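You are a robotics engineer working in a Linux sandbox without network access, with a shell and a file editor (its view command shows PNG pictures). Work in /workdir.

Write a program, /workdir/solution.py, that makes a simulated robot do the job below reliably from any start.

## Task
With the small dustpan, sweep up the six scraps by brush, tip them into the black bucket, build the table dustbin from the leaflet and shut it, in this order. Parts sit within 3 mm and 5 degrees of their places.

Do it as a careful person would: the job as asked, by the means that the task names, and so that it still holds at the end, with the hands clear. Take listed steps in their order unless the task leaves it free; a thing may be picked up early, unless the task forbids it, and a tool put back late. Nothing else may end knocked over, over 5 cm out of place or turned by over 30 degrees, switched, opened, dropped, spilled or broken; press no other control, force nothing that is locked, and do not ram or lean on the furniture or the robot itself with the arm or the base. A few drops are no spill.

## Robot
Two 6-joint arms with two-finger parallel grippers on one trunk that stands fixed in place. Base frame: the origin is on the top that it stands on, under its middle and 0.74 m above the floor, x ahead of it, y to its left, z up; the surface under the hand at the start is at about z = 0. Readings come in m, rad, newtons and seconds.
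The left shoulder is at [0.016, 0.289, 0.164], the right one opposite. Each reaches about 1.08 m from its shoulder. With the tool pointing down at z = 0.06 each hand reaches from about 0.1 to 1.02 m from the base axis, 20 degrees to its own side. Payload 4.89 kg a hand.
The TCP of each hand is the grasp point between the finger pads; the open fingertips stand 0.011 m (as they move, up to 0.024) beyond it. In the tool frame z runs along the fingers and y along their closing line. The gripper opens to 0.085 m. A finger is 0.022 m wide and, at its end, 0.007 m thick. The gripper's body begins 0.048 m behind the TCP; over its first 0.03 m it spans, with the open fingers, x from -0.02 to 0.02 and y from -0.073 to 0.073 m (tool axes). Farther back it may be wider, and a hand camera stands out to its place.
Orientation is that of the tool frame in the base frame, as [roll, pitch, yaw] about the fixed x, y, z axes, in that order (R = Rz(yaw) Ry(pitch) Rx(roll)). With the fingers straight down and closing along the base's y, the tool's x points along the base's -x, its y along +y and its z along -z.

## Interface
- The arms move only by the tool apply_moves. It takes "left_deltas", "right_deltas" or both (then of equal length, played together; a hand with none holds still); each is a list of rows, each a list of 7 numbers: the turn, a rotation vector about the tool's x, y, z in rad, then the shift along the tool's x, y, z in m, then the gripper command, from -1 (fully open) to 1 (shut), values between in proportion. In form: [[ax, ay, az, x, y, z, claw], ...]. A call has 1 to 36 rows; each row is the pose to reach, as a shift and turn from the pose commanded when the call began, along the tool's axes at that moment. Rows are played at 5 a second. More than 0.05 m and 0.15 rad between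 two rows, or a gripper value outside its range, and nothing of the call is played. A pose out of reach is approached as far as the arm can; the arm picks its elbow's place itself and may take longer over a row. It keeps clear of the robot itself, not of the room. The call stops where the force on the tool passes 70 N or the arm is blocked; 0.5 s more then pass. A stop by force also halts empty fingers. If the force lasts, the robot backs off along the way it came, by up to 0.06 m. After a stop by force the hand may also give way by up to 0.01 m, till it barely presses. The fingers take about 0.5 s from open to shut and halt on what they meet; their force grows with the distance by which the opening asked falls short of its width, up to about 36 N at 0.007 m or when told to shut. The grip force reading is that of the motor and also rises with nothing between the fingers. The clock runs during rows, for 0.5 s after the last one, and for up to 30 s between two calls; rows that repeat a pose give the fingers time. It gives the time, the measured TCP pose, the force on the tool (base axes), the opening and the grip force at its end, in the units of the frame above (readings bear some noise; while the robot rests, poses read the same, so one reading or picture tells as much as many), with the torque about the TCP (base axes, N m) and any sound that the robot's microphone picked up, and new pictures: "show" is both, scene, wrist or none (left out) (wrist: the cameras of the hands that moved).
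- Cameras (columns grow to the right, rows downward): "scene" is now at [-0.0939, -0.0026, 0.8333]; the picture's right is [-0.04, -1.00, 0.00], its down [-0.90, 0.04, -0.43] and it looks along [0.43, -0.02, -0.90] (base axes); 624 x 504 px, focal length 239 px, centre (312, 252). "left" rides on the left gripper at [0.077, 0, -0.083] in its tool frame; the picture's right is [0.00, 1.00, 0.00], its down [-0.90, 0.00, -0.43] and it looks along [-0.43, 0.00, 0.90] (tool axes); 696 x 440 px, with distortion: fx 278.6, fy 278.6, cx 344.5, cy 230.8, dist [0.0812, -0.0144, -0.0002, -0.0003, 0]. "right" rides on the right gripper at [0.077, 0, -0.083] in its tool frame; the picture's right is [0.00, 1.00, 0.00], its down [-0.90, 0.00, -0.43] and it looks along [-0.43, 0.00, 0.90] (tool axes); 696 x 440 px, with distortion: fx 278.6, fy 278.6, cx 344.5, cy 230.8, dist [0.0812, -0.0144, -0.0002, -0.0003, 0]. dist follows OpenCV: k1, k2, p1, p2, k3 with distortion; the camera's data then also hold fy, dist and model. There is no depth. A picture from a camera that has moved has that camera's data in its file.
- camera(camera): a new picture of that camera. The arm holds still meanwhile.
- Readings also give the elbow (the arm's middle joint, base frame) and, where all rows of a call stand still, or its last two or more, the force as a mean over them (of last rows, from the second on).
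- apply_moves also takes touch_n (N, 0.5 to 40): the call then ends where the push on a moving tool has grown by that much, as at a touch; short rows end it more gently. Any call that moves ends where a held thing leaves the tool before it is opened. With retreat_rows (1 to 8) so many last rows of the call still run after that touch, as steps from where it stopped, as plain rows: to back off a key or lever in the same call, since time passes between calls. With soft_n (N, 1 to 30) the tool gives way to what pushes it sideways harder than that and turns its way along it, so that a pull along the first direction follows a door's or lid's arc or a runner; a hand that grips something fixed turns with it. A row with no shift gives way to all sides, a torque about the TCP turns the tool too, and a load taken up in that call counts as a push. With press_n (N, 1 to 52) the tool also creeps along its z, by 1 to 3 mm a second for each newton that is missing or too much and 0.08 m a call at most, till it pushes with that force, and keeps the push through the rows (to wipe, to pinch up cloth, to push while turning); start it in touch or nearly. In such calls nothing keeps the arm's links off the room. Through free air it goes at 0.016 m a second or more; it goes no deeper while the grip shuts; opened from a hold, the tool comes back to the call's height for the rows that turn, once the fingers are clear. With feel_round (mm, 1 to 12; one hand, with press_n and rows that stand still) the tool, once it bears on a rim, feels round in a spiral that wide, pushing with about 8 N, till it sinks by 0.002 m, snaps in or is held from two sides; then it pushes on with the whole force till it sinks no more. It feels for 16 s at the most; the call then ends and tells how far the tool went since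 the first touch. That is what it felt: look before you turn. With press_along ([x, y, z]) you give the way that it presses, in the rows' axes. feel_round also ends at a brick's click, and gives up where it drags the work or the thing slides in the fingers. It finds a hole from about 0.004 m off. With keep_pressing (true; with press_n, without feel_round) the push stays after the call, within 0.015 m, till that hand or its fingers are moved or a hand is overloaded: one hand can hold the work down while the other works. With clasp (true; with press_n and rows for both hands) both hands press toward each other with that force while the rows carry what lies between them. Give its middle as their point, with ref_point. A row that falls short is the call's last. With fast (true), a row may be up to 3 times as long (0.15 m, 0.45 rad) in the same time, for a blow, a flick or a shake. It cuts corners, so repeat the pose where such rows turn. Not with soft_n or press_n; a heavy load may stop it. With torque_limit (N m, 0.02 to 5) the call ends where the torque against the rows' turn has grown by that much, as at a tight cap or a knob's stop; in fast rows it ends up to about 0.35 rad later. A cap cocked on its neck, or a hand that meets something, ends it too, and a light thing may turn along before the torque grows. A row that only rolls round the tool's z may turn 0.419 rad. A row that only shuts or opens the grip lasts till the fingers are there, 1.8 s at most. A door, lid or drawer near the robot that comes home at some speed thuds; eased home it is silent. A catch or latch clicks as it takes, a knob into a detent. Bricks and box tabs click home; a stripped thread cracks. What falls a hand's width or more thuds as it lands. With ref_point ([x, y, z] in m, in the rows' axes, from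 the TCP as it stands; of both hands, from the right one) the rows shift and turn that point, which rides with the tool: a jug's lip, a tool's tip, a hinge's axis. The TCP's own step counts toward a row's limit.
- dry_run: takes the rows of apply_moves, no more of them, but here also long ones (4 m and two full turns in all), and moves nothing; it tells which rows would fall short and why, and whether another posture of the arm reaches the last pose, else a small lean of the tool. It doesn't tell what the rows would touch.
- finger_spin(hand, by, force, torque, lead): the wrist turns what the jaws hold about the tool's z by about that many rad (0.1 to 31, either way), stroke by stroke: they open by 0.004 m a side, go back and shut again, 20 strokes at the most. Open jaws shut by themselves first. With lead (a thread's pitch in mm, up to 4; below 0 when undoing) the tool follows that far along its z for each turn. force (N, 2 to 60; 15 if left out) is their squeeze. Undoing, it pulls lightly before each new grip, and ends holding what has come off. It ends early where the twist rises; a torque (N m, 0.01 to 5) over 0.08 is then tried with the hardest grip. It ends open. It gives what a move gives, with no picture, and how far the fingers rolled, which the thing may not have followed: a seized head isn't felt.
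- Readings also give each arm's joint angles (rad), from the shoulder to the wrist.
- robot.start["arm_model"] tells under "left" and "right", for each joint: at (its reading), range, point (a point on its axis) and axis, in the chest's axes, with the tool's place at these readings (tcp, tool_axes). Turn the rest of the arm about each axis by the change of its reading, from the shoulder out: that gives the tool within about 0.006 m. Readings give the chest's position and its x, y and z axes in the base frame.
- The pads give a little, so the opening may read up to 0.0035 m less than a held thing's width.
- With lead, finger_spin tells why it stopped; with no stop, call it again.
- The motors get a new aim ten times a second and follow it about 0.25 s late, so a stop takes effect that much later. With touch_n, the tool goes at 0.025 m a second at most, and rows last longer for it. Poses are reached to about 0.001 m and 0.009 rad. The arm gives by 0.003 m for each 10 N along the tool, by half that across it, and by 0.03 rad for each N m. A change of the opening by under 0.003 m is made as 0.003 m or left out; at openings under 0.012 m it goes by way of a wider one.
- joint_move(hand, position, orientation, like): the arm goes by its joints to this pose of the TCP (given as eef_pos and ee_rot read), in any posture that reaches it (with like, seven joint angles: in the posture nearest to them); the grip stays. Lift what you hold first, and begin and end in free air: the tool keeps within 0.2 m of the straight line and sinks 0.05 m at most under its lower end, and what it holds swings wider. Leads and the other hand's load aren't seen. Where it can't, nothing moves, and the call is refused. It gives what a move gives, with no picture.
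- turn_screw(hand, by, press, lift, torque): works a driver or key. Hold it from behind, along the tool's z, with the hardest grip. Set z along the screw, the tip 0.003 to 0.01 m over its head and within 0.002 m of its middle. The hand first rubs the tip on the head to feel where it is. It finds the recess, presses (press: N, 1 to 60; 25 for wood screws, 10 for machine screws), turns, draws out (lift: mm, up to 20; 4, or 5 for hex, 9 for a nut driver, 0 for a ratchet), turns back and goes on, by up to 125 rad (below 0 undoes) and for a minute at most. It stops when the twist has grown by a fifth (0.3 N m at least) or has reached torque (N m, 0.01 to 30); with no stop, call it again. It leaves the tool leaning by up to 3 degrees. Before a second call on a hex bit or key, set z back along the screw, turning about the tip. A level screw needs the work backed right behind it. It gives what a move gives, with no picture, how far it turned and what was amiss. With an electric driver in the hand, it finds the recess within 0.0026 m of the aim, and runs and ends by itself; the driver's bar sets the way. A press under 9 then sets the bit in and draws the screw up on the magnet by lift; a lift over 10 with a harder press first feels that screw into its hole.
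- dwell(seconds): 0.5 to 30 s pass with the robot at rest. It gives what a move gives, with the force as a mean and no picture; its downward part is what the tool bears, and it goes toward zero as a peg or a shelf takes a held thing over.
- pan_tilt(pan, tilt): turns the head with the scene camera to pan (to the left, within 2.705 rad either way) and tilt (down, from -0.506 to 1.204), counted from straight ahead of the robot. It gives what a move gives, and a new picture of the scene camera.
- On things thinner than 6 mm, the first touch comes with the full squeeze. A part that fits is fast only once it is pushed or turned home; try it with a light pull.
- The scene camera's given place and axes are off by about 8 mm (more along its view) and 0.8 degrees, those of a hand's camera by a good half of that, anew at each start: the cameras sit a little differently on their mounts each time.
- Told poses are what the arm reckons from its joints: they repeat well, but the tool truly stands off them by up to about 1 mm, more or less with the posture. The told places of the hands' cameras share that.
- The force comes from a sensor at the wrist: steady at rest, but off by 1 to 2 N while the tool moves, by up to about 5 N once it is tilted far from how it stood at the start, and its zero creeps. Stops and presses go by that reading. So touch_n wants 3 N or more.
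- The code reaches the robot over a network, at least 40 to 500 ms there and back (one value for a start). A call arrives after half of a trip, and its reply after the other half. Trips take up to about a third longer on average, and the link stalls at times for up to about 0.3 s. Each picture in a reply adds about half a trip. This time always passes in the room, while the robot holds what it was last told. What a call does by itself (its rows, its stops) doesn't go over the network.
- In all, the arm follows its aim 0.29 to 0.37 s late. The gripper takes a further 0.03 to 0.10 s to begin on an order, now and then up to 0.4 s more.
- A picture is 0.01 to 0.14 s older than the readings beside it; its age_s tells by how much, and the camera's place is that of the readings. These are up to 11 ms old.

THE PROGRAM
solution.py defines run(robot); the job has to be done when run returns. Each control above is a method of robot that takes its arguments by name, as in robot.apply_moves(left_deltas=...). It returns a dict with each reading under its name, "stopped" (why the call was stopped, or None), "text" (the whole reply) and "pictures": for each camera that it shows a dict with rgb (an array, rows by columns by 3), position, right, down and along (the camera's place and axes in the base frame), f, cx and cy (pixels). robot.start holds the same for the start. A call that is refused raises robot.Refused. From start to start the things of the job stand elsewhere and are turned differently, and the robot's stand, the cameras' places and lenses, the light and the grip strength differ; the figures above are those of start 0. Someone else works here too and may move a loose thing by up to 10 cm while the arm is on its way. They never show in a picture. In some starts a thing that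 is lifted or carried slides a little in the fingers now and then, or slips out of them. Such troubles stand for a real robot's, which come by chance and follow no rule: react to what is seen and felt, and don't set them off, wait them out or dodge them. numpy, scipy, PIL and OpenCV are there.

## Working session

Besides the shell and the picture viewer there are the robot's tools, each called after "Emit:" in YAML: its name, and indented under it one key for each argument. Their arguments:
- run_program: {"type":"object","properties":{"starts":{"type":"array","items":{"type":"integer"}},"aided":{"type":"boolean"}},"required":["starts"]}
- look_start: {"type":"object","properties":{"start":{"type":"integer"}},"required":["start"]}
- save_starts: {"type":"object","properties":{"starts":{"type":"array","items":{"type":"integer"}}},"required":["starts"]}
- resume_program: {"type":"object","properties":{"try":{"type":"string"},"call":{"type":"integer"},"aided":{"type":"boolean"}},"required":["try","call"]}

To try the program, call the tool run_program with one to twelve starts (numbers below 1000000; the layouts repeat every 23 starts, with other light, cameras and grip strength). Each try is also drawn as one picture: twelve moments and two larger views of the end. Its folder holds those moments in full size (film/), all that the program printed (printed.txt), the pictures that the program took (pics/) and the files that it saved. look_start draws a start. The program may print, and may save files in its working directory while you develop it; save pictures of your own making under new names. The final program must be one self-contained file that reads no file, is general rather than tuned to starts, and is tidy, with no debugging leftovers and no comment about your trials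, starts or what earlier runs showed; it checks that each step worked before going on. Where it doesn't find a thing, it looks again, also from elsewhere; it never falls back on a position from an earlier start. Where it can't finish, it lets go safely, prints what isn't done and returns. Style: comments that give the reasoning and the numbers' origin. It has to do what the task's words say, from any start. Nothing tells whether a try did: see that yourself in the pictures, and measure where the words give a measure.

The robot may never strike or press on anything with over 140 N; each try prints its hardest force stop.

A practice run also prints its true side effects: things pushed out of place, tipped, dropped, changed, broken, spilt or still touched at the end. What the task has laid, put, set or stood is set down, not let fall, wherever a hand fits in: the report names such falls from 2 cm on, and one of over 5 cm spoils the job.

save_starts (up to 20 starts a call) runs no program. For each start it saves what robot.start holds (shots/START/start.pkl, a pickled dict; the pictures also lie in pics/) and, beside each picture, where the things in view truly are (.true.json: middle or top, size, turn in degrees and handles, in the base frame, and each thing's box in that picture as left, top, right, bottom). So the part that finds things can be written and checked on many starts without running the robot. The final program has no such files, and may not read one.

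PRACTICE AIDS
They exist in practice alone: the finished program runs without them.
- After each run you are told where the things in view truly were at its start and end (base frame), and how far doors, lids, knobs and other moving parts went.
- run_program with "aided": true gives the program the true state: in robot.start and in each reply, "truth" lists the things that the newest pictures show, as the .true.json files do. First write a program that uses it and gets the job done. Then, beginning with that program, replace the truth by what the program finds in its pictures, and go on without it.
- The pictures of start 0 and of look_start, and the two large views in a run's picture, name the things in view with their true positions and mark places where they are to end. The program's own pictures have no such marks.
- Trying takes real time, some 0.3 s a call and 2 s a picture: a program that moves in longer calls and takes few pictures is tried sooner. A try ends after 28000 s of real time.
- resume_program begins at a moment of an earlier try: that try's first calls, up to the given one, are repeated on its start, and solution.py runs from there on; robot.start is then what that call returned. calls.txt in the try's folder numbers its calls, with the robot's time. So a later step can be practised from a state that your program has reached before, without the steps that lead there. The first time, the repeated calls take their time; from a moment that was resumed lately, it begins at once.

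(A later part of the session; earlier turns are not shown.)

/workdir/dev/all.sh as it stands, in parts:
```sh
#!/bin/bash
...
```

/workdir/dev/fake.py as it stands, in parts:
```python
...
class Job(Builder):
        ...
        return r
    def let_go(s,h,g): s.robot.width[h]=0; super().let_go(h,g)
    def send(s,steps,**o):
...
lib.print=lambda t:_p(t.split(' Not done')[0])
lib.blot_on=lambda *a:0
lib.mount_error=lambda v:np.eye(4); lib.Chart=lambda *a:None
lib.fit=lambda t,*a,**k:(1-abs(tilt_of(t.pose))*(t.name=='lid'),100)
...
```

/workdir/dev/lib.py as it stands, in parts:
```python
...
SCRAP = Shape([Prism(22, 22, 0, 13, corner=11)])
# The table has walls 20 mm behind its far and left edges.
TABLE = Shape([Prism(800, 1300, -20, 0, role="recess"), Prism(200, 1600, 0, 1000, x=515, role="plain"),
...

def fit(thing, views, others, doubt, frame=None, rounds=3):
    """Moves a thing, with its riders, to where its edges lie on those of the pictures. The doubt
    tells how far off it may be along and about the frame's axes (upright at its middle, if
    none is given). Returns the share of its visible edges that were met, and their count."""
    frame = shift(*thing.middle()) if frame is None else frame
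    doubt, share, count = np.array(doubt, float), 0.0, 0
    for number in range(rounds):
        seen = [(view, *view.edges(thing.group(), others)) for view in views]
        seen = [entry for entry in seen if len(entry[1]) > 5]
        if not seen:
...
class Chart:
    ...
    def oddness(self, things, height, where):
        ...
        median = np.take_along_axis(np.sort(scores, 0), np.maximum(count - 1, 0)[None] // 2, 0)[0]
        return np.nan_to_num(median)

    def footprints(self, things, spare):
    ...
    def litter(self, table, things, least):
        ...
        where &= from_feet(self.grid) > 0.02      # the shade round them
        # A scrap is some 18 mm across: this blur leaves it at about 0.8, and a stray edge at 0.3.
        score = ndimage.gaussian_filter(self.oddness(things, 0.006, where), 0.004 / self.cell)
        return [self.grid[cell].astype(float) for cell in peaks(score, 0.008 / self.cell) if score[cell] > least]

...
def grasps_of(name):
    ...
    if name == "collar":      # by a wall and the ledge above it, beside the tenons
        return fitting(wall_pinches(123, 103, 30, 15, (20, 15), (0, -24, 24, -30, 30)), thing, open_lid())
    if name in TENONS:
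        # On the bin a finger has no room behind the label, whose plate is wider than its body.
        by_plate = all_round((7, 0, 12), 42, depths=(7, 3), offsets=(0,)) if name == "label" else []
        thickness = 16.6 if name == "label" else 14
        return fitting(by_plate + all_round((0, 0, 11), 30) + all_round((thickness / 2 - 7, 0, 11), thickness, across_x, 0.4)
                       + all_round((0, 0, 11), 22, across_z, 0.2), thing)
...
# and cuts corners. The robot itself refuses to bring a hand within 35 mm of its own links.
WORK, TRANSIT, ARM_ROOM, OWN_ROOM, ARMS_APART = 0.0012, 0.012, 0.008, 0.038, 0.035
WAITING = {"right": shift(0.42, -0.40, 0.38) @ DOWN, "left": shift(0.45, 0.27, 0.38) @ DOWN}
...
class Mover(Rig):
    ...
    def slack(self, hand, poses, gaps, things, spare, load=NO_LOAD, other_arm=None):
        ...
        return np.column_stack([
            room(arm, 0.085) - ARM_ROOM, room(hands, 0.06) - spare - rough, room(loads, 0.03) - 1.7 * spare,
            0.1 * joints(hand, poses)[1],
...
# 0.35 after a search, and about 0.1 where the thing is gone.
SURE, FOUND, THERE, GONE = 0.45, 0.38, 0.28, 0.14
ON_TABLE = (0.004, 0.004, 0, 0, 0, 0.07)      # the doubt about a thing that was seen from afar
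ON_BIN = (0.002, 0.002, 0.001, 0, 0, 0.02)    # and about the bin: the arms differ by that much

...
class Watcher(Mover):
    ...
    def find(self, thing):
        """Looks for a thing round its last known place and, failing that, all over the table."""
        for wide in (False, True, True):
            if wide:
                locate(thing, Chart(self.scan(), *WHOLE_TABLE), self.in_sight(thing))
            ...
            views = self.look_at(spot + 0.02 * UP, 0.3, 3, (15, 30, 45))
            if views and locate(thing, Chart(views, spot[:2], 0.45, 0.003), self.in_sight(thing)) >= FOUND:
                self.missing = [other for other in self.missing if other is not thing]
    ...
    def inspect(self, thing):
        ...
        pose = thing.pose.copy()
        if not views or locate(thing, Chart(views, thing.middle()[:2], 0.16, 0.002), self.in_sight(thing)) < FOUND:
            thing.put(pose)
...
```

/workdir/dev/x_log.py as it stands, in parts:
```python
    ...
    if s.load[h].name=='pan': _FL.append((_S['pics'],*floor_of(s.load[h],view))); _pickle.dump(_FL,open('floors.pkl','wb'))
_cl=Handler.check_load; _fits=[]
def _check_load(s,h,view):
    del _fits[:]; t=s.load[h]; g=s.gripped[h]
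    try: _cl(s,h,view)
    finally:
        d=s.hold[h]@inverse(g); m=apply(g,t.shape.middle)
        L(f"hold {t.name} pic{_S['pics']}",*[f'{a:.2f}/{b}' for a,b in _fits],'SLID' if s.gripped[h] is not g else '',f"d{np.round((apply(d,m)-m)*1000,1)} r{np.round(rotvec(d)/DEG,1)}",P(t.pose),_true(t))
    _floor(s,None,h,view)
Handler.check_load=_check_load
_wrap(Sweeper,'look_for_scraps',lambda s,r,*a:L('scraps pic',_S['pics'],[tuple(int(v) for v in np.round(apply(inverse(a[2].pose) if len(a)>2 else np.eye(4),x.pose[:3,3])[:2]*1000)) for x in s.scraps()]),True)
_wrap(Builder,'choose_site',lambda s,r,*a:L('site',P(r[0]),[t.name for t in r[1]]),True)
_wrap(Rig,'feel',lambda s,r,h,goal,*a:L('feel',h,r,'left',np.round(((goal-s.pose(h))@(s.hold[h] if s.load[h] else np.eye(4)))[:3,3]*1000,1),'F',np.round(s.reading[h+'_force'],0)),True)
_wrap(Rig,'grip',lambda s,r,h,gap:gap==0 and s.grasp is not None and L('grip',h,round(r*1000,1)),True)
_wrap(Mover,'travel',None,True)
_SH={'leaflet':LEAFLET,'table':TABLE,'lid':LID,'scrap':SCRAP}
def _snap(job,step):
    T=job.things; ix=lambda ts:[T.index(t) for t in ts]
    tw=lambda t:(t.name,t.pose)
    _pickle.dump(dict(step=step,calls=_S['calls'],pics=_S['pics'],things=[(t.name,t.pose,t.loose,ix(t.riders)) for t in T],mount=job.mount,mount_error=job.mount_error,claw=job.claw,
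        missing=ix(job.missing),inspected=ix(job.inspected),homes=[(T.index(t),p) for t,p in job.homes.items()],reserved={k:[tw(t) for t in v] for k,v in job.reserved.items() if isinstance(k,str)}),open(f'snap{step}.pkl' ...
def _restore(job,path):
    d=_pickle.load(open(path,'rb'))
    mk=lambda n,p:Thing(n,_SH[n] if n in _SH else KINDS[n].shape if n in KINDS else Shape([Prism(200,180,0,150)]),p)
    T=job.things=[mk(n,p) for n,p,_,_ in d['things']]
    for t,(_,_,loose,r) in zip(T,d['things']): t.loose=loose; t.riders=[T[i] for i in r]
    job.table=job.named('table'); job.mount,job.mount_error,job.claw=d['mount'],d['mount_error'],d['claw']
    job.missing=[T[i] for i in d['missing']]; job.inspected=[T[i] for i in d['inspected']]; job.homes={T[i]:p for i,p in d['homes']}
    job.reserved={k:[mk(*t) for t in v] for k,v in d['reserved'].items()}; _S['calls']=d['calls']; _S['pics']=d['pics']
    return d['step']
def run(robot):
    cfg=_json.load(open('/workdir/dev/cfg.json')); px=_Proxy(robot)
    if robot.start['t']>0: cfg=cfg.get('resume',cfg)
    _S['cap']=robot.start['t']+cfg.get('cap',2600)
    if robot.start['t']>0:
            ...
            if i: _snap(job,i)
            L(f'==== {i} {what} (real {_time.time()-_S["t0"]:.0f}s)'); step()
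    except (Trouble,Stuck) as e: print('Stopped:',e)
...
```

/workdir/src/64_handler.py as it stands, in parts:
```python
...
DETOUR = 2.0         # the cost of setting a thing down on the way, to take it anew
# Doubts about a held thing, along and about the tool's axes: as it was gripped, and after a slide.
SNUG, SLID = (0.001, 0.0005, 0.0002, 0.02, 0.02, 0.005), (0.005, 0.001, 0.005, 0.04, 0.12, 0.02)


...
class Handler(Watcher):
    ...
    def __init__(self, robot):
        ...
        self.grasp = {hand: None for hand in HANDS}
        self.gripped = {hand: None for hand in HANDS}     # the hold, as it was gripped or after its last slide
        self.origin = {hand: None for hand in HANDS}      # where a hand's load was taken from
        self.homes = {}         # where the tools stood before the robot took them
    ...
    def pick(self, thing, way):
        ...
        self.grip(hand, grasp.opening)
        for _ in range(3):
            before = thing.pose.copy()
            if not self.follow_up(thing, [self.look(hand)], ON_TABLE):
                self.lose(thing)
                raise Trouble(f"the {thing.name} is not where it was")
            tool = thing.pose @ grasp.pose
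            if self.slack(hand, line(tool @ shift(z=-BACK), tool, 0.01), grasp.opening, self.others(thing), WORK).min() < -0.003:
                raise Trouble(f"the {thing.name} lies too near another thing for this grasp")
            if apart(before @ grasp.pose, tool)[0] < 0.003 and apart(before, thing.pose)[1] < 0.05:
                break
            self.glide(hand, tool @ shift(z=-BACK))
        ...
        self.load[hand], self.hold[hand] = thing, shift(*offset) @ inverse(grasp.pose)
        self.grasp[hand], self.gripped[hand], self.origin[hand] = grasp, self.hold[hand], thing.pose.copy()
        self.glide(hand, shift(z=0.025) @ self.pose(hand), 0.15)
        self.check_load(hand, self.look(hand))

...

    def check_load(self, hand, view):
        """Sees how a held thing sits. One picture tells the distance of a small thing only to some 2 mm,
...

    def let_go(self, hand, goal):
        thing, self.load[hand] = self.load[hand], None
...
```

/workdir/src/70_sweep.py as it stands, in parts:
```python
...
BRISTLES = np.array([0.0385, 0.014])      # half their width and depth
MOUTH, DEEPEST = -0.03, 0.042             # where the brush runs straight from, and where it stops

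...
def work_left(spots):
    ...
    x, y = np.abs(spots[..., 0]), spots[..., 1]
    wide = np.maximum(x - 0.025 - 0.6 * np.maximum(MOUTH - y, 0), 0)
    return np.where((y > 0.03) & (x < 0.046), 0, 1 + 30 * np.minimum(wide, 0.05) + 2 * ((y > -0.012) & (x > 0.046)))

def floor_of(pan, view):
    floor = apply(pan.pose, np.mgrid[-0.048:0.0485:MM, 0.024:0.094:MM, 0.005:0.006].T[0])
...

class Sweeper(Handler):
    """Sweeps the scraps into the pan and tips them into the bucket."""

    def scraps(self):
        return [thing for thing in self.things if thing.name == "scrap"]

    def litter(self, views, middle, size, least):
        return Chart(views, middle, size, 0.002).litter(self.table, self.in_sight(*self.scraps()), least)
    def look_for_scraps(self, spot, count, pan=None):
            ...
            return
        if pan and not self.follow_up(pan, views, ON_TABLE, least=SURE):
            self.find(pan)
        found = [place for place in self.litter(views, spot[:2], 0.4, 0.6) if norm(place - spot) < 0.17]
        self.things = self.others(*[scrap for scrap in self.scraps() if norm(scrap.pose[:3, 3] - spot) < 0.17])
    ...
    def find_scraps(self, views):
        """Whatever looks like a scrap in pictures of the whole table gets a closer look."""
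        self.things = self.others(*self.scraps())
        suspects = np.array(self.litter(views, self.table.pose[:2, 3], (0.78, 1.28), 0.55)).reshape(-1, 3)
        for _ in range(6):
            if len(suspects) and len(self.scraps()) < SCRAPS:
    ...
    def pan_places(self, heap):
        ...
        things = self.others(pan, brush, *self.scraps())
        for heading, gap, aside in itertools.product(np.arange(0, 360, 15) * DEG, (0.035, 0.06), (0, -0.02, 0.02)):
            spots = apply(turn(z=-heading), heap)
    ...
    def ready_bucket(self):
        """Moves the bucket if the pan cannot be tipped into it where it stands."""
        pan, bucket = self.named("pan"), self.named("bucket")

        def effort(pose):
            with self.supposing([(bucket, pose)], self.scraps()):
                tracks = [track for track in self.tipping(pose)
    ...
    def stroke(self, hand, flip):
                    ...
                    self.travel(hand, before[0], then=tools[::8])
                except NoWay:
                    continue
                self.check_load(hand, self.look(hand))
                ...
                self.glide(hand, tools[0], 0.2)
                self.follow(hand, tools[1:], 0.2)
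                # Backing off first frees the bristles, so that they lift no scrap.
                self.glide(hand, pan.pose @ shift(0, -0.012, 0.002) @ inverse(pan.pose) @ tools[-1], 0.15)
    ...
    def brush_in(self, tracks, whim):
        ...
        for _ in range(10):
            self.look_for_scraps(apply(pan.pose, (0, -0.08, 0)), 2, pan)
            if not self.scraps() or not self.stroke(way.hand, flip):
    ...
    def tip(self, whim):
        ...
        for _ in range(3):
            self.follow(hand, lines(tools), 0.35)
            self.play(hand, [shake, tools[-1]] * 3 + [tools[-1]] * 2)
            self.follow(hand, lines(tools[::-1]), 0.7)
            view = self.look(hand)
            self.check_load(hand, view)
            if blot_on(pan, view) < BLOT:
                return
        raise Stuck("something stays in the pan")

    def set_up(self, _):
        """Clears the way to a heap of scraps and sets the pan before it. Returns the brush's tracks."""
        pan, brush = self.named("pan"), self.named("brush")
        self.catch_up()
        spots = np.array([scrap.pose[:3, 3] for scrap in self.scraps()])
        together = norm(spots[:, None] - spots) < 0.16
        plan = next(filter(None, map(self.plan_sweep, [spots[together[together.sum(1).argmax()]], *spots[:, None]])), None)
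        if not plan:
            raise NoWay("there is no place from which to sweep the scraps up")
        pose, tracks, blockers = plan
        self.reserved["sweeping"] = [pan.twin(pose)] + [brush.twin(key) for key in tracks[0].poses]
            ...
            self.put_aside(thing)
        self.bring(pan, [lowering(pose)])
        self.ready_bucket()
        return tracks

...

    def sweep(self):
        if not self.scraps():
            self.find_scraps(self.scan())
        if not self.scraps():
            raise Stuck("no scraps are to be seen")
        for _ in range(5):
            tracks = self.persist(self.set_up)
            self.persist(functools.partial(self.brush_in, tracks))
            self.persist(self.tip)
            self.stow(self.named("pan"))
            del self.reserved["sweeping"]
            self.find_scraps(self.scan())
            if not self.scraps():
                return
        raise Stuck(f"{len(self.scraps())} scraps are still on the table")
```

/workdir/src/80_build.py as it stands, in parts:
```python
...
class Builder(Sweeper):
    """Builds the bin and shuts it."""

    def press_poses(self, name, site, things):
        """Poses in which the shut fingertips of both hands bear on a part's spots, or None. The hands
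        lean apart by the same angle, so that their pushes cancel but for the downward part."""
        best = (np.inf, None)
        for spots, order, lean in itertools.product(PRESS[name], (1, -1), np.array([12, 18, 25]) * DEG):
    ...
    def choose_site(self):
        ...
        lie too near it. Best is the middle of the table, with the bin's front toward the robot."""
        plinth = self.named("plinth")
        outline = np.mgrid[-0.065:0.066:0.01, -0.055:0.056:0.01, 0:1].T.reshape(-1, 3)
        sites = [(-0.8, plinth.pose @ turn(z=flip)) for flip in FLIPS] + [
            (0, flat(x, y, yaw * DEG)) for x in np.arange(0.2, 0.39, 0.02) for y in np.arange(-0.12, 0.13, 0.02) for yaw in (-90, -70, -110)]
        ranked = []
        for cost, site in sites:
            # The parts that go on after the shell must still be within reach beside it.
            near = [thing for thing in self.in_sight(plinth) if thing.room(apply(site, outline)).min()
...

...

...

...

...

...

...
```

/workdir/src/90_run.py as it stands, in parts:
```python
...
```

```bash
cd /workdir; cp -r src src_048; cat > /tmp/e1.py <<'EOF'
import sys; sys.path.insert(0,'/workdir/dev')
from ed import sub
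# A
sub('60','0.0012, 0.012, 0.008, 0.038','0.0012, 0.012, 0.011, 0.038')
sub('60','room(arm, 0.085) - ARM_ROOM,','room(arm, 0.095) - ARM_ROOM - spare,')
sub('41','''# The table has walls 20 mm behind its far and left edges.''','''# The table has walls just behind its far and left edges.''')
sub('41','x=515','x=500'); sub('41','y=765','y=750')
# B
sub('56','(20, 15), (0, -24, 24, -30, 30))','(20, 15), (-24, 24, -30, 30))')
sub('56','''        by_plate = all_round((7, 0, 12), 42, depths=(7, 3), offsets=(0,)) if name == "label" else []
        thickness = 16.6 if name == "label" else 14
        return fitting(by_plate + all_round''','''        # The other two can be taken by their whole length.
        middle, width, frame, cost = {"label": ((7, 0, 12), 42, np.eye(4), 0), "hook": ((8.5, 0, 15), 31, across_x, 0.5),
                                      "comb": ((7.5, 0, 15), 29, across_x, 0.5)}[name]
        wide = all_round(middle, width, frame, cost, (7, 3) if name == "label" else (4, 0), (0,))
        thickness = 16.6 if name == "label" else 14
        return fitting(wide + all_round''')
# C
sub('50','''def fit(thing, views, others, doubt, frame=None, rounds=3):
    """Moves a thing, with its riders, to where its edges lie on those of the pictures. The doubt
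    tells how far off it may be along and about the frame's axes (upright at its middle, if
    none is given). Returns the share of its visible edges that were met, and their count."""
''','''def traced(thing, view, others):
    """The edges of a thing that a picture confirms, moved to where it shows them, in the thing's frame."""
    points, tangents = view.edges(thing.group(), others)
    if not len(points):
        return points, tangents
    weights, places, levers = edge_profiles(view, points, tangents, np.eye(4), 8)
    support, slope = weights * np.exp(-0.5 * (places / 1.5) ** 2), levers[:, :3]
    points = points + slope * (places[np.arange(len(points)), support.argmax(1)] / dot(slope, slope))[:, None]
    confirmed = support.max(1) > 0.4
    return apply(inverse(thing.pose), points[confirmed]), tangents[confirmed] @ thing.pose[:3, :3]


def fit(thing, views, others, doubt, frame=None, rounds=3, trace=None):
    """Moves a thing, with its riders, to where its edges (or its traced ones) lie on those of the
    pictures. The doubt tells how far off it may be along and about the frame's axes (upright at its
    middle, if none is given). Returns the share of its visible edges that were met, and their count."""
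''')
sub('50','''        seen = [(view, *view.edges(thing.group(), others)) for view in views]
''','''        seen = [(view, apply(thing.pose, trace[0]), trace[1] @ thing.pose[:3, :3].T) if trace else
                (view, *view.edges(thing.group(), others)) for view in views]
''')
sub('64','''# Doubts about a held thing, along and about the tool's axes: as it was gripped, and after a slide.
SNUG, SLID = (0.001, 0.0005, 0.0002, 0.02, 0.02, 0.005), (0.005, 0.001, 0.005, 0.04, 0.12, 0.02)
''','''# A held thing as it was last made sure of: its pose in the tool frame, its traced edges, and which way was down.
Seen = collections.namedtuple("Seen", "hold trace down")
# Doubts about a held thing, along and about the tool's axes: as it is gripped, and while it stays so.
GRIPPED, STILL = (0.001, 0.0005, 0.0002, 0.02, 0.02, 0.005), (0.0003, 0.0005, 0.0003, 0.02, 0.02, 0.005)
# A thing that slides goes some 4 mm downward; a large one droops as well. With z pointing down:
# how far to suppose it gone, and the doubt about that.
SLID, DROOPED = (0.003, (0.0005, 0.0005, 0.002, 0.04, 0.03, 0.02)), (0.0015, (0.001, 0.0007, 0.003, 0.05, 0.06, 0.02))
# After a miss a thing is tried a little aside: first along the tool's x, where a picture errs most.
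ASIDE = np.array([(0, 0), (1.3, 0), (-1.3, 0), (0, 1.3), (0, -1.3)]) * MM
''')
sub('64','''        self.gripped = {hand: None for hand in HANDS}     # the hold, as it was gripped or after its last slide
''','''        self.seen = {hand: None for hand in HANDS}
''')
sub('64','''        self.grasp[hand], self.gripped[hand], self.origin[hand] = grasp, self.hold[hand], thing.pose.copy()
        self.glide(hand, shift(z=0.025) @ self.pose(hand), 0.15)
''','''        self.grasp[hand], self.origin[hand] = grasp, thing.pose.copy()
        self.note_load(hand, self.look(hand))
        self.glide(hand, shift(z=0.025) @ self.pose(hand), 0.15)
''')
s=open('/workdir/src/64_handler.py').read()
a=s.index('    def check_load('); b=s.index('    def let_go(')
s=s[:a]+'''    def pads(self, hand):
        """The frame between the pads, about which a held thing turns."""
        return self.pose(hand) @ shift(z=tip_reach(self.gap(hand)) - 0.006)

    def note_load(self, hand, view):
        """Sees how a thing sits that is gripped but still stands, so that its height is known. One
        picture tells the distance of a small thing only to some 2 mm, but a change much more finely."""
        thing, tool = self.load[hand], self.pose(hand)
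        thing.put(tool @ self.hold[hand])
        if self.follow_up(thing, [view], GRIPPED, self.pads(hand)):
            self.hold[hand] = inverse(tool) @ thing.pose
        self.seen[hand] = Seen(self.hold[hand], traced(thing, view, self.in_sight()), -tool[2, :3])

    def check_load(self, hand, view):
        """Compares a held thing with how it was seen before. That it has slid is believed only
        if that suits the picture clearly better."""
        thing, tool, seen = self.load[hand], self.pose(hand), self.seen[hand]
        if not self.gripping(hand):
            raise Trouble(f"the {thing.name} has slipped out of the fingers")
        if len(seen.trace[0]) < 15:      # too little of it shows
            return
        down = -tool[2, :3]
        frame = self.pads(hand) @ turn(y=math.atan2(*(down + seen.down)[::2]))
        drop, doubt = DROOPED if thing.shape.radius > 0.05 else SLID
        fits = []
        for drop, doubt in ((0, STILL), (drop, np.add(doubt, (0.0005 * norm(down - seen.down), 0, 0, 0, 0, 0)))):
            thing.put(shift(*drop * frame[:3, 2]) @ tool @ seen.hold)
            fits.append((fit(thing, [view], (), doubt, frame, trace=seen.trace)[0], inverse(tool) @ thing.pose))
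        slid = fits[1][0] > fits[0][0] + 0.13
        share, hold = fits[int(slid)]
        if share >= THERE:
            self.hold[hand] = hold
        thing.put(tool @ self.hold[hand])
        if share < THERE:
            raise Trouble(f"the {thing.name} is not seen in the fingers as it was gripped")
        if slid:
            self.seen[hand] = Seen(hold, seen.trace, down)

    def sight(self, view, base, guide):
        """The pose of the bin as a picture has it, and the motion from its axis to that of the guide,
        which may be off-centre. Each fit starts anew from the pose that several pictures gave; that the
        bin has been shoved is believed only if that suits the picture clearly better."""
        fits = []
        for doubt in (ON_BIN, ON_TABLE):
            with self.supposing([(base, base.pose)]):
                fits.append((*fit(base, [view], self.in_sight(), doubt), base.pose.copy()))
        (share, count, pose), (other_share, other_count, shoved) = fits
        if other_share * min(other_count, count) > (share + 0.12) * count:
            share, pose = other_share, shoved
            base.put(shoved)
        if share < THERE:
            self.lose(base)
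            raise Trouble("the bin is not where it was")
        if not guide:
            return pose, np.eye(4)
        with self.supposing([(base, pose), (guide, pose @ inverse(base.pose) @ guide.pose)]):
            self.follow_up(guide, [view], (0.001, 0.001, 0, 0, 0, 0.015))
            return pose, flat(*guide.pose[:2, 3], wrap(yaw_of(guide.pose) - yaw_of(pose), math.pi)) @ shift(*-pose[:2, 3])

    def aim(self, hand, poses, base, guide):
        """Holds the thing at the first of its poses, which count from the base if there is one, by
        pictures that show both. Returns where those poses lie, and the motion to the guide's axis."""
        thing, site, aside = self.load[hand], np.eye(4), np.eye(4)
        for _ in range(3):
            view = self.look(hand)
            self.check_load(hand, view)
            if base:
                site, aside = self.sight(view, base, guide)
            distance, angle = apart(thing.pose, aside @ site @ poses[0])
            if distance < 0.003 and angle < 0.04:
                break
            self.glide(hand, aside @ site @ poses[0] @ inverse(self.hold[hand]))
        return site @ poses, aside

    def put(self, hand, track, base=None, guide=None):
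        """Lowers the held thing along a track and lets go once it rests. With a base, the track is
        one on it, and the guide is a loose part of the base over which the thing has to go first."""
        thing, poses = self.load[hand], (inverse(base.pose) if base else np.eye(4)) @ np.array(track.poses)
        self.travel(hand, track.poses[0] @ inverse(self.hold[hand]), then=[track.poses[-1] @ inverse(self.hold[hand])])
        # A roll has its least play, 1 mm, along the fingers' closing line.
        for x, y in ASIDE[:, ::-1] if thing.name == "roll" else ASIDE:
            (top, *_, goal), aside = self.aim(hand, poses, base, guide)
            rim, beside = shift(z=-HOVER) @ top, shift(*apply(turn(z=yaw_of(self.pose(hand) @ DOWN)), (x, y, 0)))
            way = [shift(z=0.006) @ aside @ rim] + [shift(z=-0.004) @ aside @ rim, shift(z=-0.006) @ rim] * bool(guide)
            tools = beside @ np.array(way + [shift(z=-0.004) @ goal, shift(z=-0.01) @ goal]) @ inverse(self.hold[hand])
            self.glide(hand, tools[0], 0.2)
            if base:      # a second, short move takes out what the first one missed
                self.glide(hand, tools[0], 0.2)
            touched = any(self.feel(hand, tool, 0.002) for tool in tools[1:])
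            seated = goal[2, 3] + (min(0.004, (rim - goal)[2, 3] - 0.002) if base else 0.006)
            if seated < thing.pose[2, 3] < rim[2, 3] - 0.002:      # it has glanced off the rim
                touched = any(self.feel(hand, tool, 0.002) for tool in tools[-2:])
            if touched and thing.pose[2, 3] < seated:
                self.let_go(hand, goal)
                return
            self.glide(hand, shift(z=top[2, 3] - thing.pose[2, 3]) @ self.pose(hand), 0.2)
        raise Trouble(f"the {thing.name} does not go down into its place")

'''+s[b:]
open('/workdir/src/64_handler.py','w').write(s)
sub('62','''ON_BIN = (0.002, 0.002, 0.001, 0, 0, 0.02)    # and about the bin: the arms differ by that much''',
'''ON_BIN = (0.001, 0.001, 0, 0, 0, 0.008)       # and about the bin: the arms differ by that much''')
sub('62','0.45, 0.38, 0.28, 0.14','0.45, 0.36, 0.28, 0.14')
sub('62','''            except NoWay:
                options''','''            except Trouble:
                options''')
sub('62','''        for wide in (False, True, True):
''','''        for wide, least in ((False, FOUND), (True, FOUND), (True, THERE)):
''')
sub('62','self.in_sight(thing)) >= FOUND:','self.in_sight(thing)) >= least:')
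sub('62','self.in_sight(thing)) < FOUND:','self.in_sight(thing)) < THERE:')
# E
s=open('/workdir/src/80_build.py').read()
a=s.index('        plinth = self.named("plinth")\n\n        def once(whim):'); b=s.index('    def press(self')
s=s[:a]+'''        plinth = self.named("plinth")

        def tracks():
            return [lowering(plinth.pose @ shift(z=short) @ seat, entry - short, 100 * short) for seat in seats for short in shorts]

        def once(whim):
            # A part that slipped out over its seat may have dropped right into it.
            over_seat = norm((thing.middle() - apply(plinth.pose @ seats[0], thing.shape.middle))[:2]) < 0.03
            if thing in self.missing and over_seat and self.sits(thing, seats[0], play):
                return
            self.catch_up()
            planned = tracks()
            way = self.take(thing, planned, whim)
            chosen, self.heard = [track is way.track for track in planned].index(True), ""
            self.put(way.hand, tracks()[chosen], plinth, guide and self.named(guide))
            if not self.sits(thing, seats[chosen // len(shorts)], play, way.hand):
                raise Trouble(f"the {thing.name} does not sit in its place")

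        if thing.loose:
            self.persist(once)
            plinth.riders.append(thing)
            thing.loose = False

    def sits(self, thing, seat, play, hand=None):
        """Whether a part lies within the play (and the task's 5 degrees) of its seat, as seen from three
        sides; the first may be that of the hand which let it go. The same pictures fix the bin's pose anew."""
        plinth, tilt = self.named("plinth"), min(0.004 / thing.shape.radius, 0.15)
        thing.put(plinth.pose @ seat)
        views = [self.look(hand)] if hand else []
        views += self.look_at(thing.middle(), 0.2, 3 - len(views))
        self.missing = [other for other in self.missing if other not in (thing, plinth)]
        if not self.follow_up(plinth, views, ON_TABLE):
            self.lose(plinth)
        thing.put(plinth.pose @ seat)
        if not self.follow_up(thing, views, (0.004, 0.004, 0.004, tilt, tilt, tilt)):
            self.lose(thing)
        if thing in self.missing or not same_place(thing.name, thing.pose, plinth.pose @ seat, play, 5 * DEG):
            return False
        if thing.name in PRESS:      # these have no play, so their seat is known better than a picture tells
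            thing.put(plinth.pose @ seat)
        return True

'''+s[b:]
open('/workdir/src/80_build.py','w').write(s)
sub('80','play=0.002)','play=0.0025)')
sub('80','''        rolls = sorted((thing for thing in self.things if thing.name == "roll"), key=lambda roll: roll.middle()[1])
''','''        # The right pocket is filled first, with the roll that lies farther right, or with the one that is in it already.
        rolls = sorted((thing for thing in self.things if thing.name == "roll"), key=lambda roll: (roll.loose, roll.middle()[1]))
''')
sub('80','''    def lay_rolls(self):
''','''    def lay_rolls(self):
''')
sub('80','''        self.follow_up(plinth, self.look_at(lid.pose[:3, 3], 0.28, 1), (0.003, 0.003, 0.001, 0, 0, 0.03))
''','''        if not self.follow_up(plinth, self.look_at(lid.pose[:3, 3], 0.28), ON_TABLE):
            self.find(plinth)
''')
sub('80','''        self.persist(once, 3)
        thing.move(shift(z=-UNCLICKED))
''','''        if thing in self.clicked:
            return
        self.persist(once, 3)
        self.clicked.append(thing)
        thing.move(shift(z=-UNCLICKED))
''')
sub('80','''    """Builds the bin and shuts it."""
''','''    """Builds the bin and shuts it."""

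    def __init__(self, robot):
        super().__init__(robot)
        self.clicked = []
''')
# F
sub('70','MOUTH, DEEPEST = -0.03, 0.042             #','MOUTH, DEEPEST = -0.045, 0.042            #')
sub('70','np.maximum(MOUTH - y, 0), 0)','np.maximum(-0.03 - y, 0), 0)')
sub('70','(0.035, 0.06), (0, -0.02','(0.05, 0.07), (0, -0.02')
s=open('/workdir/src/70_sweep.py').read()
a=s.index('def floor_of('); b=s.index('class Sweeper')
s=s[:a]+s[b:]
open('/workdir/src/70_sweep.py','w').write(s)
sub('70','''    """Sweeps the scraps into the pan and tips them into the bucket."""
''','''    """Sweeps the scraps into the pan and tips them into the bucket."""

    def __init__(self, robot):
        super().__init__(robot)
        self.swept = False      # the brush has been at work since the pan was last seen empty
''')
sub('70','''        if pan and not self.follow_up(pan, views, ON_TABLE, least=SURE):
            self.find(pan)
''','''        if pan and not self.follow_up(pan, views, ON_TABLE, least=FOUND):
            self.lose(pan)
        self.catch_up()      # or a thing that has been moved would pass for scraps
''')
sub('70','''        self.things = self.others(*self.scraps())
        suspects''','''        self.things = self.others(*self.scraps())
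        self.catch_up()
        suspects''')
sub('70','''                self.follow(hand, tools[1:], 0.2)
''','''                self.follow(hand, tools[1:40], 0.2)
                # A slow push jams scraps against the lip; a brisk one, at 30 mm a row, takes them over it.
                self.swept = True
                self.play(hand, [*tools[45::6], tools[-1]])
''')
sub('70','self.look_for_scraps(apply(pan.pose, (0, -0.08, 0)), 2, pan)','self.look_for_scraps(apply(pan.pose, (0, -0.08, 0)), 3, pan)')
sub('70','''        for _ in range(3):
            self.follow(hand, lines(tools), 0.35)
            self.play(hand, [shake, tools[-1]] * 3 + [tools[-1]] * 2)
            self.follow(hand, lines(tools[::-1]), 0.7)
            view = self.look(hand)
            self.check_load(hand, view)
            if blot_on(pan, view) < BLOT:
                return
        raise Stuck("something stays in the pan")
''','''        self.follow(hand, lines(tools), 0.35)
        self.play(hand, [shake, tools[-1]] * 3 + [tools[-1]] * 2)
        self.follow(hand, lines(tools[::-1]), 0.7)
        self.stow(pan)
        if not self.pan_is_empty():
            raise Trouble("something has stayed in the pan")
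        self.swept = False

    def pan_is_empty(self):
        """Looks for scraps on the pan's floor, but for the print on it."""
        self.catch_up()
        pan = self.named("pan")
        spot = apply(pan.pose, (0, 0.06, 0))
        chart = Chart(self.look_at(spot, 0.24, 3, (10, 25)), spot[:2], 0.16, 0.002)
        self.follow_up(pan, chart.views, ON_TABLE)
        x, y, _ = np.abs(np.moveaxis(apply(inverse(pan.pose), chart.grid) - (0, 0.059, 0), -1, 0))
        printed = (x < 0.026) & (np.abs(apply(inverse(pan.pose), chart.grid)[..., 1] - 0.071) < 0.011)
        return not chart.blots((x < 0.048) & (y < 0.035) & ~printed, self.in_sight(), 0.003, 0.6)
''')
sub('70','''        self.bring(pan, [lowering(pose)])
        self.ready_bucket()
''','''        self.bring(pan, [lowering(pose)])
''')
sub('70','''        pan, bucket = self.named("pan"), self.named("bucket")
        way = self.take(pan''','''        pan, bucket = self.named("pan"), self.named("bucket")
        self.catch_up()
        self.ready_bucket()
        way = self.take(pan''')
s=open('/workdir/src/70_sweep.py').read()
a=s.index('    def sweep(self):')
s=s[:a]+'''    def sweep(self):
        """The pan goes from heap to heap, and is tipped only when the whole table is seen to be clean."""
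        if not self.scraps():
            self.find_scraps(self.scan())
        if not self.scraps() and not self.homes:
            raise Stuck("no scraps are to be seen")
        for _ in range(10):
            if self.scraps():
                self.persist(functools.partial(self.brush_in, self.persist(self.set_up)))
                del self.reserved["sweeping"]
            elif self.swept:
                self.persist(self.tip)
            else:
                return
            if not self.scraps():
                self.find_scraps(self.scan())
        raise Stuck(f"{len(self.scraps())} scraps are still on the table")


'''
open('/workdir/src/70_sweep.py','w').write(s)
sub('54','''        return np.nan_to_num(median)
''','''        return np.where(count > 1, median, 0)      # one view alone is misled by whatever stands in front
''')
sub('54','''        # A scrap is some 18 mm across: this blur leaves it at about 0.8, and a stray edge at 0.3.
        score = ndimage.gaussian_filter(self.oddness(things, 0.006, where), 0.004 / self.cell)
''','''        return self.blots(where, things, 0, least)

    def blots(self, where, things, floor, least):
        """Where scraps lie among these cells of a floor at this height."""
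        # A scrap is some 18 mm across: this blur leaves it at about 0.8, and a stray edge at 0.3.
        score = ndimage.gaussian_filter(self.oddness(things, floor + 0.006, where), 0.004 / self.cell)
''')
# G
sub('90','''            step()
            del steps[what]
    except (Trouble, Stuck) as trouble:
''','''            job.persist(lambda _: step(), 2)
            del steps[what]
    except Exception as trouble:      # whatever it was, the hands have to let go safely
''')
# dev
f='/workdir/dev/x_log.py'; s=open(f).read()
a=s.index('_FL=[]'); b=s.index("_wrap(Sweeper,'look_for_scraps'")
s=s[:a]+'''_cl=Handler.check_load; _fits=[]
def _check_load(s,h,view):
    del _fits[:]; t=s.load[h]; g=s.seen[h]
    try: _cl(s,h,view)
    finally:
        d=s.hold[h]@inverse(g.hold); m=apply(g.hold,t.shape.middle)
        L(f"hold {t.name} pic{_S['pics']}",*[f'{a:.2f}/{b}' for a,b in _fits],'SLID' if s.seen[h] is not g else '',f"d{np.round((apply(d,m)-m)*1000,1)} r{np.round(rotvec(d)/DEG,1)}",P(t.pose),_true(t))
Handler.check_load=_check_load
_sg=Handler.sight
def _sight(s,view,base,guide):
    del _fits[:]; b=base.pose.copy(); r=None
    try: r=_sg(s,view,base,guide); return r
    finally:
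        L("sight",*[f'{a:.2f}/{b}' for a,b in _fits],'SHOVED' if apart(b,base.pose)[0]>1e-5 else '',r and f"d{np.round((r[0]-b)[:2,3]*1000,1)} {apart(b,r[0])[1]/DEG:.1f}deg",r and _true(base.twin(r[0])))
Handler.sight=_sight
_bl=Chart.blots
def _blots(s,where,things,floor,least):
    if floor:
        sc=ndimage.gaussian_filter(s.oddness(things,floor+0.006,where),0.004/s.cell); L('pan blots pic',_S['pics'],[round(float(sc[c]),2) for c in peaks(sc,4)[:7]])
    return _bl(s,where,things,floor,least)
Chart.blots=_blots
_tp=Sweeper.tip
def _tip(s,w):
    if not w: s.pan_is_empty()
    return _tp(s,w)
Sweeper.tip=_tip
_wrap(Builder,'sits',lambda s,r,t,seat,*a:L('sits',r,np.round(apply(inverse(s.named('plinth').pose@seat),t.middle())*1000-t.shape.middle*1000,1)),True)
'''+s[b:]
s=s.replace("""L(f'==== {i} {what} (real {_time.time()-_S["t0"]:.0f}s)'); step()""","""L(f'==== {i} {what} (real {_time.time()-_S["t0"]:.0f}s)'); job.persist(lambda _:step(),2)""")
s=s.replace("missing=ix(job.missing),","clicked=ix(job.clicked),missing=ix(job.missing),").replace("job.missing=[T[i]","job.clicked=[T[i] for i in d.get('clicked',[])]; job.missing=[T[i]").replace("cfg.get('cap',2600)","cfg.get('cap',4000)")
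open(f,'w').write(s)
sub('/workdir/dev/fake.py',"lib.blot_on=lambda *a:0\n","lib.traced=lambda *a:([],[])\n")
EOF
python3 /tmp/e1.py && python3 build.py && echo '{}' > dev/cfg.json && cat src/90_run.py | tail -14; (time dev/all.sh 0 4) 2>&1 | tail
```

```text
2564 lines
            "shut the lid": lambda: job.persist(job.shut_lid, 3),
            "put the tools back": job.tidy_up}


def run(robot):
    job = Builder(robot)
    steps = steps_of(job)
    try:
        for what, step in list(steps.items()):
            job.persist(lambda _: step(), 2)
            del steps[what]
    except Exception as trouble:      # whatever it was, the hands have to let go safely
        print(f"Stopped: {trouble}. Not done: {'; '.join(steps)}.")
    job.stand_clear()
Stopped: there is no place to set the pan down.
445s calls 1730 rows 19858 pics 327 strokes 0 site 0.19 -0.02 5 pan:l0/0 pan:l0/0 pan:l0/0 pan:l0/0 pan:l0/0 pan:l0/0 pan:l0/0 pan:l0/0 pan:l0/0 pan:l0/0 pan:l0/0 pan:l0/0 pan:l0/0 pan:l0/0 pan:l0/0 pan:l0/0 pan:l0/0 pan:l0/0 pan:l0/0 pan:l0/0 pan:l0/0 pan:l0/0 pan:l0/0 pan:l0/0 pan:r15/15 pan:l0/0 pan:l0/0 pan:l0/0 pan:l0/0 pan:l0/0 pan:l0/0 pan:l0/0 pan:l0/0 pan:l0/0 pan:l0/0 pan:l0/0 pan:l0/0 pan:l0/0 pan:l0/0
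--- 4
Trouble: the plinth does not go down into its place.
Stopped: the plinth does not go down into its place.
154s calls 1851 rows 16093 pics 415 strokes 0 site 0.15 -0.18 64 plinth:r15/15 plinth:r15/15 plinth:r0/0 plinth:r15/15 plinth:r15/15 plinth:r15/15 plinth:r15/15 plinth:r15/15 plinth:r15/15 plinth:r15/15 plinth:r15/15 plinth:r15/15 plinth:r15/15 plinth:r15/15 plinth:r15/15 plinth:r15/15 plinth:r15/15 plinth:r15/15 plinth:r15/15 plinth:r0/0 plinth:r15/15 plinth:r15/15 plinth:r15/15 plinth:r15/15 plinth:r15/15 plinth:r1

real	7m25.629s
user	9m48.655s
sys	0m9.259s
```

```bash
cd /workdir; cat > /tmp/e2.py <<'EOF'
import sys; sys.path.insert(0,'/workdir/dev')
from ed import sub
sub('/workdir/dev/fake.py',"    def let_go(s,h,g):","""    def feel(s,hand,goal,*a,**k):
        f=sys._getframe(2)
        if f.f_code.co_name=='put' and np.allclose(goal,f.f_locals['tools'][-2]): super().feel(hand,shift(z=0.004)@goal,*a,**k); return True
        return super().feel(hand,goal,*a,**k)
    def let_go(s,h,g):""")
EOF
python3 /tmp/e2.py; (time dev/all.sh 0 4) 2>&1 | tail
```

```text
Stopped: there is no place at which both hands can build the bin.
155s calls 181 rows 2278 pics 66 strokes 4 site 0.19 -0.02 5 pan:l0/0 brush:r15/15 bucket:l3/3 pan:r30/42 pan:l0/0
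--- 4
Trouble: there is no place at which both hands can build the bin.
Stopped: there is no place at which both hands can build the bin.
114s calls 194 rows 1933 pics 71 strokes 4 site 0.47 -0.60 64 plinth:r15/15 pan:r0/0 brush:r44/45 bucket:l3/3 pan:r15/57 pan:r0/0

real	2m35.956s
user	4m28.446s
sys	0m0.598s
```

```bash
cd /workdir; cat dev/why.py; cat src/20_body.py | sed -n 55,153p; cat > /tmp/t1.py <<'EOF'
import sys; sys.path.insert(0,'/workdir/dev')
from fake import *
j=Job(Robot(0),0); j.take_stock(None)
fixed=[t for t in j.things if not t.loose and t.name!='lid']
for site in [flat(0.3,0,-90*DEG),flat(0.24,0,-90*DEG),flat(0.3,0,-70*DEG),flat(0.34,0,-90*DEG)]:
    whole=finished_bin(site)
    print(bool(j.lid_stroke(site,fixed+whole)),{n:bool(j.press_poses(n,site,fixed+(whole[:1] if n=='shell' else whole))) for n in PRESS})
EOF
cd dev; python3 /tmp/t1.py
```

```text
from lib import *
def why(job,hand,poses,gap=None,things=None,spare=TRANSIT,load=NO_LOAD,other=None):
    things=job.others(job.load[hand]) if things is None else things; gap=job.gap(hand) if gap is None else gap
    S=job.slack(hand,poses,gap,things,spare,load,other); nh=len(HAND)
    names=[f'arm{i+4}' for i in range(43)]+[f'hand{i}' for i in range(nh)]+['load']*len(load)+['joints','own','forearm','wrist','loadarm','mast','trunk','barred','other']
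    B=figure(hand,poses,gap,load)[:,4:]; out=[]
    for i,r in enumerate(S):
        if r.min()<0:
            c=r.argmin(); t=''
            if c<B.shape[1]: t=min(things,key=lambda t:t.distance(B[i,c:c+1,:3])[0]).name if things else ''
            if names[c]=='joints': q=joints(hand,poses[i:i+1])[0][0]; t=str(int(np.minimum(q-JOINT_LOW,JOINT_HIGH-q).argmin())+1)
            out.append(f'{i}:{names[c]}/{t}{r.min()*1000:.0f}')
    return f'n={len(poses)} '+' '.join(out[::1+len(out)//6])
    wrist = poses[:, :3, 3] * MIRROR[hand] - HAND_LENGTH * z
    links = ((shoulder - 0.15 * UP, shoulder + 0.02 * UP, 0.064, 4),
             (shoulder + 0.05 * inward, shoulder + 0.158 * inward, 0.06, 5),
             (shoulder + 0.138 * inward, elbow + 0.138 * inward, 0.053, 11),
             (elbow + 0.02 * inward, elbow + 0.147 * inward, 0.058, 4),
             (elbow + 0.007 * inward, joint4 + 0.007 * inward, 0.042, 10),
             (joint4 - 0.013 * inward, joint4 + 0.127 * inward, 0.043, 4),
             (joint4 + SIDE_STEP * inward, wrist, 0.043, 3),
             (wrist - 0.02 * z, wrist + 0.13 * z, 0.043, 6))
    centres = [a[:, None] + (b - a)[:, None] * np.linspace(0, 1, n)[:, None] for a, b, _, n in links]
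    radii = np.concatenate([np.full(n, radius) for _, _, radius, n in links])
    return np.concatenate(centres, 1) * MIRROR[hand], radii


def finger_balls(side):
    """Rows as in HAND for one finger: its pad, 22 mm wide and 7 mm thick, and the links behind
    the pad, which bulge outward."""
    pad = [(x, 0.0035, 1, -back, 1, 0.0038) for back in (0.0035, 0.009, 0.015) for x in (-0.008, -0.003, 0.003, 0.008)]
    links = [(0.0055, 0.006, 1, -0.024, 1, 0.006), (0.0055, 0.007, 1, -0.034, 1, 0.007), (0.010, 0.009, 1, -0.046, 1, 0.009),
             (0.007, 0.023, 1, -0.052, 1, 0.009), (0.007, 0.043, 0.4, -0.062, 0.5, 0.012), (0.007, 0.054, 0, -0.102, 1.5, 0.014)]
    return np.concatenate([pad, links, np.array(links) * (-1, 1, 1, 1, 1, 1)]) * (1, side, side, 1, 1, 1)


# Balls round the gripper's body, its camera and its fingers, in the tool frame. A row holds x,
# y and its growth with half the gap, z and its growth with the fingertips' reach, and the radius.
# The camera sits on a collar of 53.5 mm radius, which begins 83 mm behind the TCP.
HAND = np.concatenate([[(0, 0, 0, -0.098, 0, 0.036), (0, 0.026, 0, -0.088, 0, 0.024), (0, -0.026, 0, -0.088, 0, 0.024),
                        (0.077, 0, 0, -0.095, 0, 0.026), (0.05, 0, 0, -0.112, 0, 0.022)],
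                       [(0.043 * math.cos(angle), side * 0.043 * math.sin(angle), 0, -0.093, 0, 0.012)
                        for angle in np.array([35, 60, 120, 145, 168]) * DEG for side in (-1, 1)],
                       finger_balls(-1), finger_balls(1)])
NO_LOAD = np.zeros((0, 3))


def hand_balls(gaps):
    """The centres (gap, ball, xyz) of the hand's balls in the tool frame."""
    gaps = np.reshape(gaps, (-1, 1))
    return np.stack([HAND[:, 0] + 0 * gaps, HAND[:, 1] + HAND[:, 2] * gaps / 2, HAND[:, 3] + HAND[:, 4] * tip_reach(gaps)], -1)


def carried(poses, points):
    """Where points of the tool frame are (pose, point, xyz) at these poses."""
    return points @ poses[:, :3, :3].transpose(0, 2, 1) + poses[:, None, :3, 3]


def figure(hand, poses, gaps, load=NO_LOAD):
    """An arm with its hand and the points of its load, as balls (pose, ball, x y z radius)."""
    arm, radii = arm_balls(hand, poses, joints(hand, poses)[0])
    centres = np.concatenate([arm, carried(poses, hand_balls(gaps)), carried(poses, load)], 1)
    radii = np.concatenate([radii, HAND[:, 5], np.zeros(len(load))])
    return np.dstack([centres, np.broadcast_to(radii, centres.shape[:2])]).astype("f4")


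# The parts of a figure.
COLUMN, LOWER_ARM, FOREARM_BALLS, WRIST_BALLS = slice(0, 4), slice(0, 20), slice(24, 31), slice(38, 47)
ARM_BALLS, HAND_BALLS, LOAD_BALLS = slice(4, 47), slice(47, 47 + len(HAND)), slice(47 + len(HAND), None)
# The camera mast: its foot at the origin, and the pole 0.1 m behind that.
MAST = np.array([(0, 0, 0.01, 0.052), (0, 0, 0.05, 0.05), (-0.05, 0, 0.07, 0.035)]
                + [(-0.1, 0, z, 0.028) for z in np.arange(0.08, 0.85, 0.04)], "f4")
# The space round the mast, up to the chest and along the pole, from which the robot keeps its hands.
TRUNK = np.concatenate([[(-0.03, 0, z, 0.05) for z in (0.07, 0.115, 0.16)], MAST[3:] + (0, 0, 0, 0.047)]).astype("f4")


def from_feet(points):
    """How far points lie, seen from above, from the feet of the arms and of the mast."""
    feet = ((0.06, 0.42, 0.076), (0.06, -0.42, 0.076), (0, 0, 0.052))
    return np.min([norm(points[..., :2] - (x, y)) - radius for x, y, radius in feet], 0)


def ball_gaps(a, b):
    """For each pose the least gap between two sets of balls; either may be the same for all poses."""
    p, q = a[..., :3], b[..., :3]
    square = dot(p, p)[..., :, None] + dot(q, q)[..., None, :] - 2 * p @ np.swapaxes(q, -1, -2)
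    return (np.sqrt(np.maximum(square, 0)) - a[..., :, None, 3] - b[..., None, :, 3]).min((-1, -2), initial=1.0)


def swing(hand, a, b, winding=0):
    """Poses from a (left out) to b, along which the base joint turns one way only, so that
    the low shoulder sweeps no farther than it does at the ends. The tool turns about the
    vertical (winding adds full turns to that), which keeps a level load level."""
    ends = np.stack([a, b])
    q1 = joints(hand, ends)[0][:, 0]
    wrist = (ends[:, :3, 3] - HAND_LENGTH * ends[:, :3, 2]) * MIRROR[hand] - SHOULDER
    out = np.sqrt(np.maximum(dot(wrist[:, :2], wrist[:, :2]) - SIDE_STEP ** 2, 0))
    yaw = yaw_of(b @ inverse(a)) + 2 * math.pi * winding
    lean = rotvec(inverse(a) @ turn(z=-yaw) @ b)
    way = math.hypot(np.ptp(q1) * (out.max() + 0.1), norm(wrist[1] - wrist[0])) + HAND_LENGTH * norm(lean)
    count = max(2, math.ceil(max(way / 0.02, math.hypot(yaw, norm(lean)) / 0.05)))
    part = np.arange(1, count + 1) / count
    q, r, high = (v[0] + part * (v[1] - v[0]) for v in (q1, out, wrist[:, 2]))
    centre = np.stack([r * np.cos(q) - SIDE_STEP * np.sin(q), r * np.sin(q) + SIDE_STEP * np.cos(q), high], 1)
    poses = np.tile(np.eye(4), (count, 1, 1))
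    poses[:, :3, :3] = (Rotation.from_rotvec(part[:, None] * yaw * UP).as_matrix() @ a[:3, :3]
                        @ Rotation.from_rotvec(part[:, None] * lean).as_matrix())
    poses[:, :3, 3] = (centre + SHOULDER) * MIRROR[hand] + HAND_LENGTH * poses[:, :3, 2]
    poses[-1] = b
    return poses


True {'shell': True, 'collar': True, 'hook': True, 'comb': True, 'label': False}
True {'shell': True, 'collar': True, 'hook': True, 'comb': True, 'label': False}
True {'shell': True, 'collar': True, 'hook': True, 'comb': True, 'label': False}
True {'shell': True, 'collar': True, 'hook': True, 'comb': True, 'label': False}
```

```bash
cd /workdir; cat > /tmp/t1.py <<'EOF'
import sys; sys.path.insert(0,'/workdir/dev')
from fake import *
j=Job(Robot(0),0); j.take_stock(None)
fixed=[t for t in j.things if not t.loose and t.name!='lid']
site=flat(0.3,0,-90*DEG); things=fixed+finished_bin(site)
for spots, order, lean in itertools.product(PRESS['label'], (1, -1), np.array([12, 18, 25]) * DEG):
    spots = apply(site, spots)[::order]
    for hand, spot, away in zip(HANDS, spots, spots - spots[::-1]):
        leaning = flat(*spot[:2], math.atan2(away[1], away[0]), spot[2]) @ turn(y=lean) @ DOWN
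        poses = np.array([leaning @ turn(z=roll) @ shift(z=-tip_reach(0)) for roll in np.arange(4) * math.pi / 2])
        print(hand,spot.round(3),round(lean/DEG),why(j,hand,poses@shift(z=-0.008),0,things,WORK),why(j,hand,poses@shift(z=-0.04),0,things,WORK))
EOF
cd dev; python3 /tmp/t1.py
```

```text
left [0.226 0.003 0.168] 12 n=4 1:joints/6-9 n=4 1:joints/6-8
right [0.305 0.06  0.17 ] 12 n=4 0:hand38/lid-16 2:hand56/lid-16 3:hand3/lid-25 n=4 0:hand37/lid-7 2:hand55/lid-7
left [0.226 0.003 0.168] 18 n=4 1:joints/6-2 n=4 1:joints/6-0
right [0.305 0.06  0.17 ] 18 n=4 0:hand38/lid-15 1:arm46/lid-4 2:hand56/lid-15 3:hand3/lid-15 n=4 0:hand37/lid-14 2:hand55/lid-14
left [0.226 0.003 0.168] 25 n=4  n=4 
right [0.305 0.06  0.17 ] 25 n=4 0:hand32/lid-17 1:arm46/lid-5 2:hand62/lid-17 3:arm46/lid-5 n=4 0:hand31/lid-14 2:hand61/lid-14
left [0.305 0.06  0.17 ] 12 n=4 0:hand38/lid-16 2:hand56/lid-16 3:hand3/lid-25 n=4 0:hand37/lid-7 2:hand55/lid-7
right [0.226 0.003 0.168] 12 n=4  n=4 
left [0.305 0.06  0.17 ] 18 n=4 0:hand38/lid-15 1:arm46/lid-4 2:hand56/lid-15 3:hand3/lid-15 n=4 0:hand37/lid-14 2:hand55/lid-14
right [0.226 0.003 0.168] 18 n=4  n=4 
left [0.305 0.06  0.17 ] 25 n=4 0:hand32/lid-17 1:arm46/lid-5 2:hand62/lid-17 3:arm46/lid-5 n=4 0:hand31/lid-14 2:hand61/lid-14
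right [0.226 0.003 0.168] 25 n=4  n=4 
left [ 0.226 -0.003  0.168] 12 n=4  n=4 
right [ 0.305 -0.06   0.17 ] 12 n=4 0:hand62/lid-16 1:hand3/lid-25 2:hand32/lid-16 n=4 0:hand61/lid-7 2:hand31/lid-7
left [ 0.226 -0.003  0.168] 18 n=4  n=4 
right [ 0.305 -0.06   0.17 ] 18 n=4 0:hand62/lid-15 1:hand3/lid-15 2:hand32/lid-15 3:arm46/lid-4 n=4 0:hand61/lid-14 2:hand31/lid-14
left [ 0.226 -0.003  0.168] 25 n=4  n=4 
right [ 0.305 -0.06   0.17 ] 25 n=4 0:hand56/lid-17 1:arm46/lid-5 2:hand38/lid-17 3:arm46/lid-5 n=4 0:hand55/lid-14 2:hand37/lid-14
left [ 0.305 -0.06   0.17 ] 12 n=4 0:hand62/lid-16 1:hand3/lid-25 2:hand32/lid-16 n=4 0:hand61/lid-7 2:hand31/lid-7
right [ 0.226 -0.003  0.168] 12 n=4 3:joints/6-9 n=4 3:joints/6-8
left [ 0.305 -0.06   0.17 ] 18 n=4 0:hand62/lid-15 1:hand3/lid-15 2:hand32/lid-15 3:arm46/lid-4 n=4 0:hand61/lid-14 2:hand31/lid-14
right [ 0.226 -0.003  0.168] 18 n=4 3:joints/6-2 n=4 3:joints/6-0
left [ 0.305 -0.06   0.17 ] 25 n=4 0:hand56/lid-17 1:arm46/lid-5 2:hand38/lid-17 3:arm46/lid-5 n=4 0:hand55/lid-14 2:hand37/lid-14
right [ 0.226 -0.003  0.168] 25 n=4  n=4 
```

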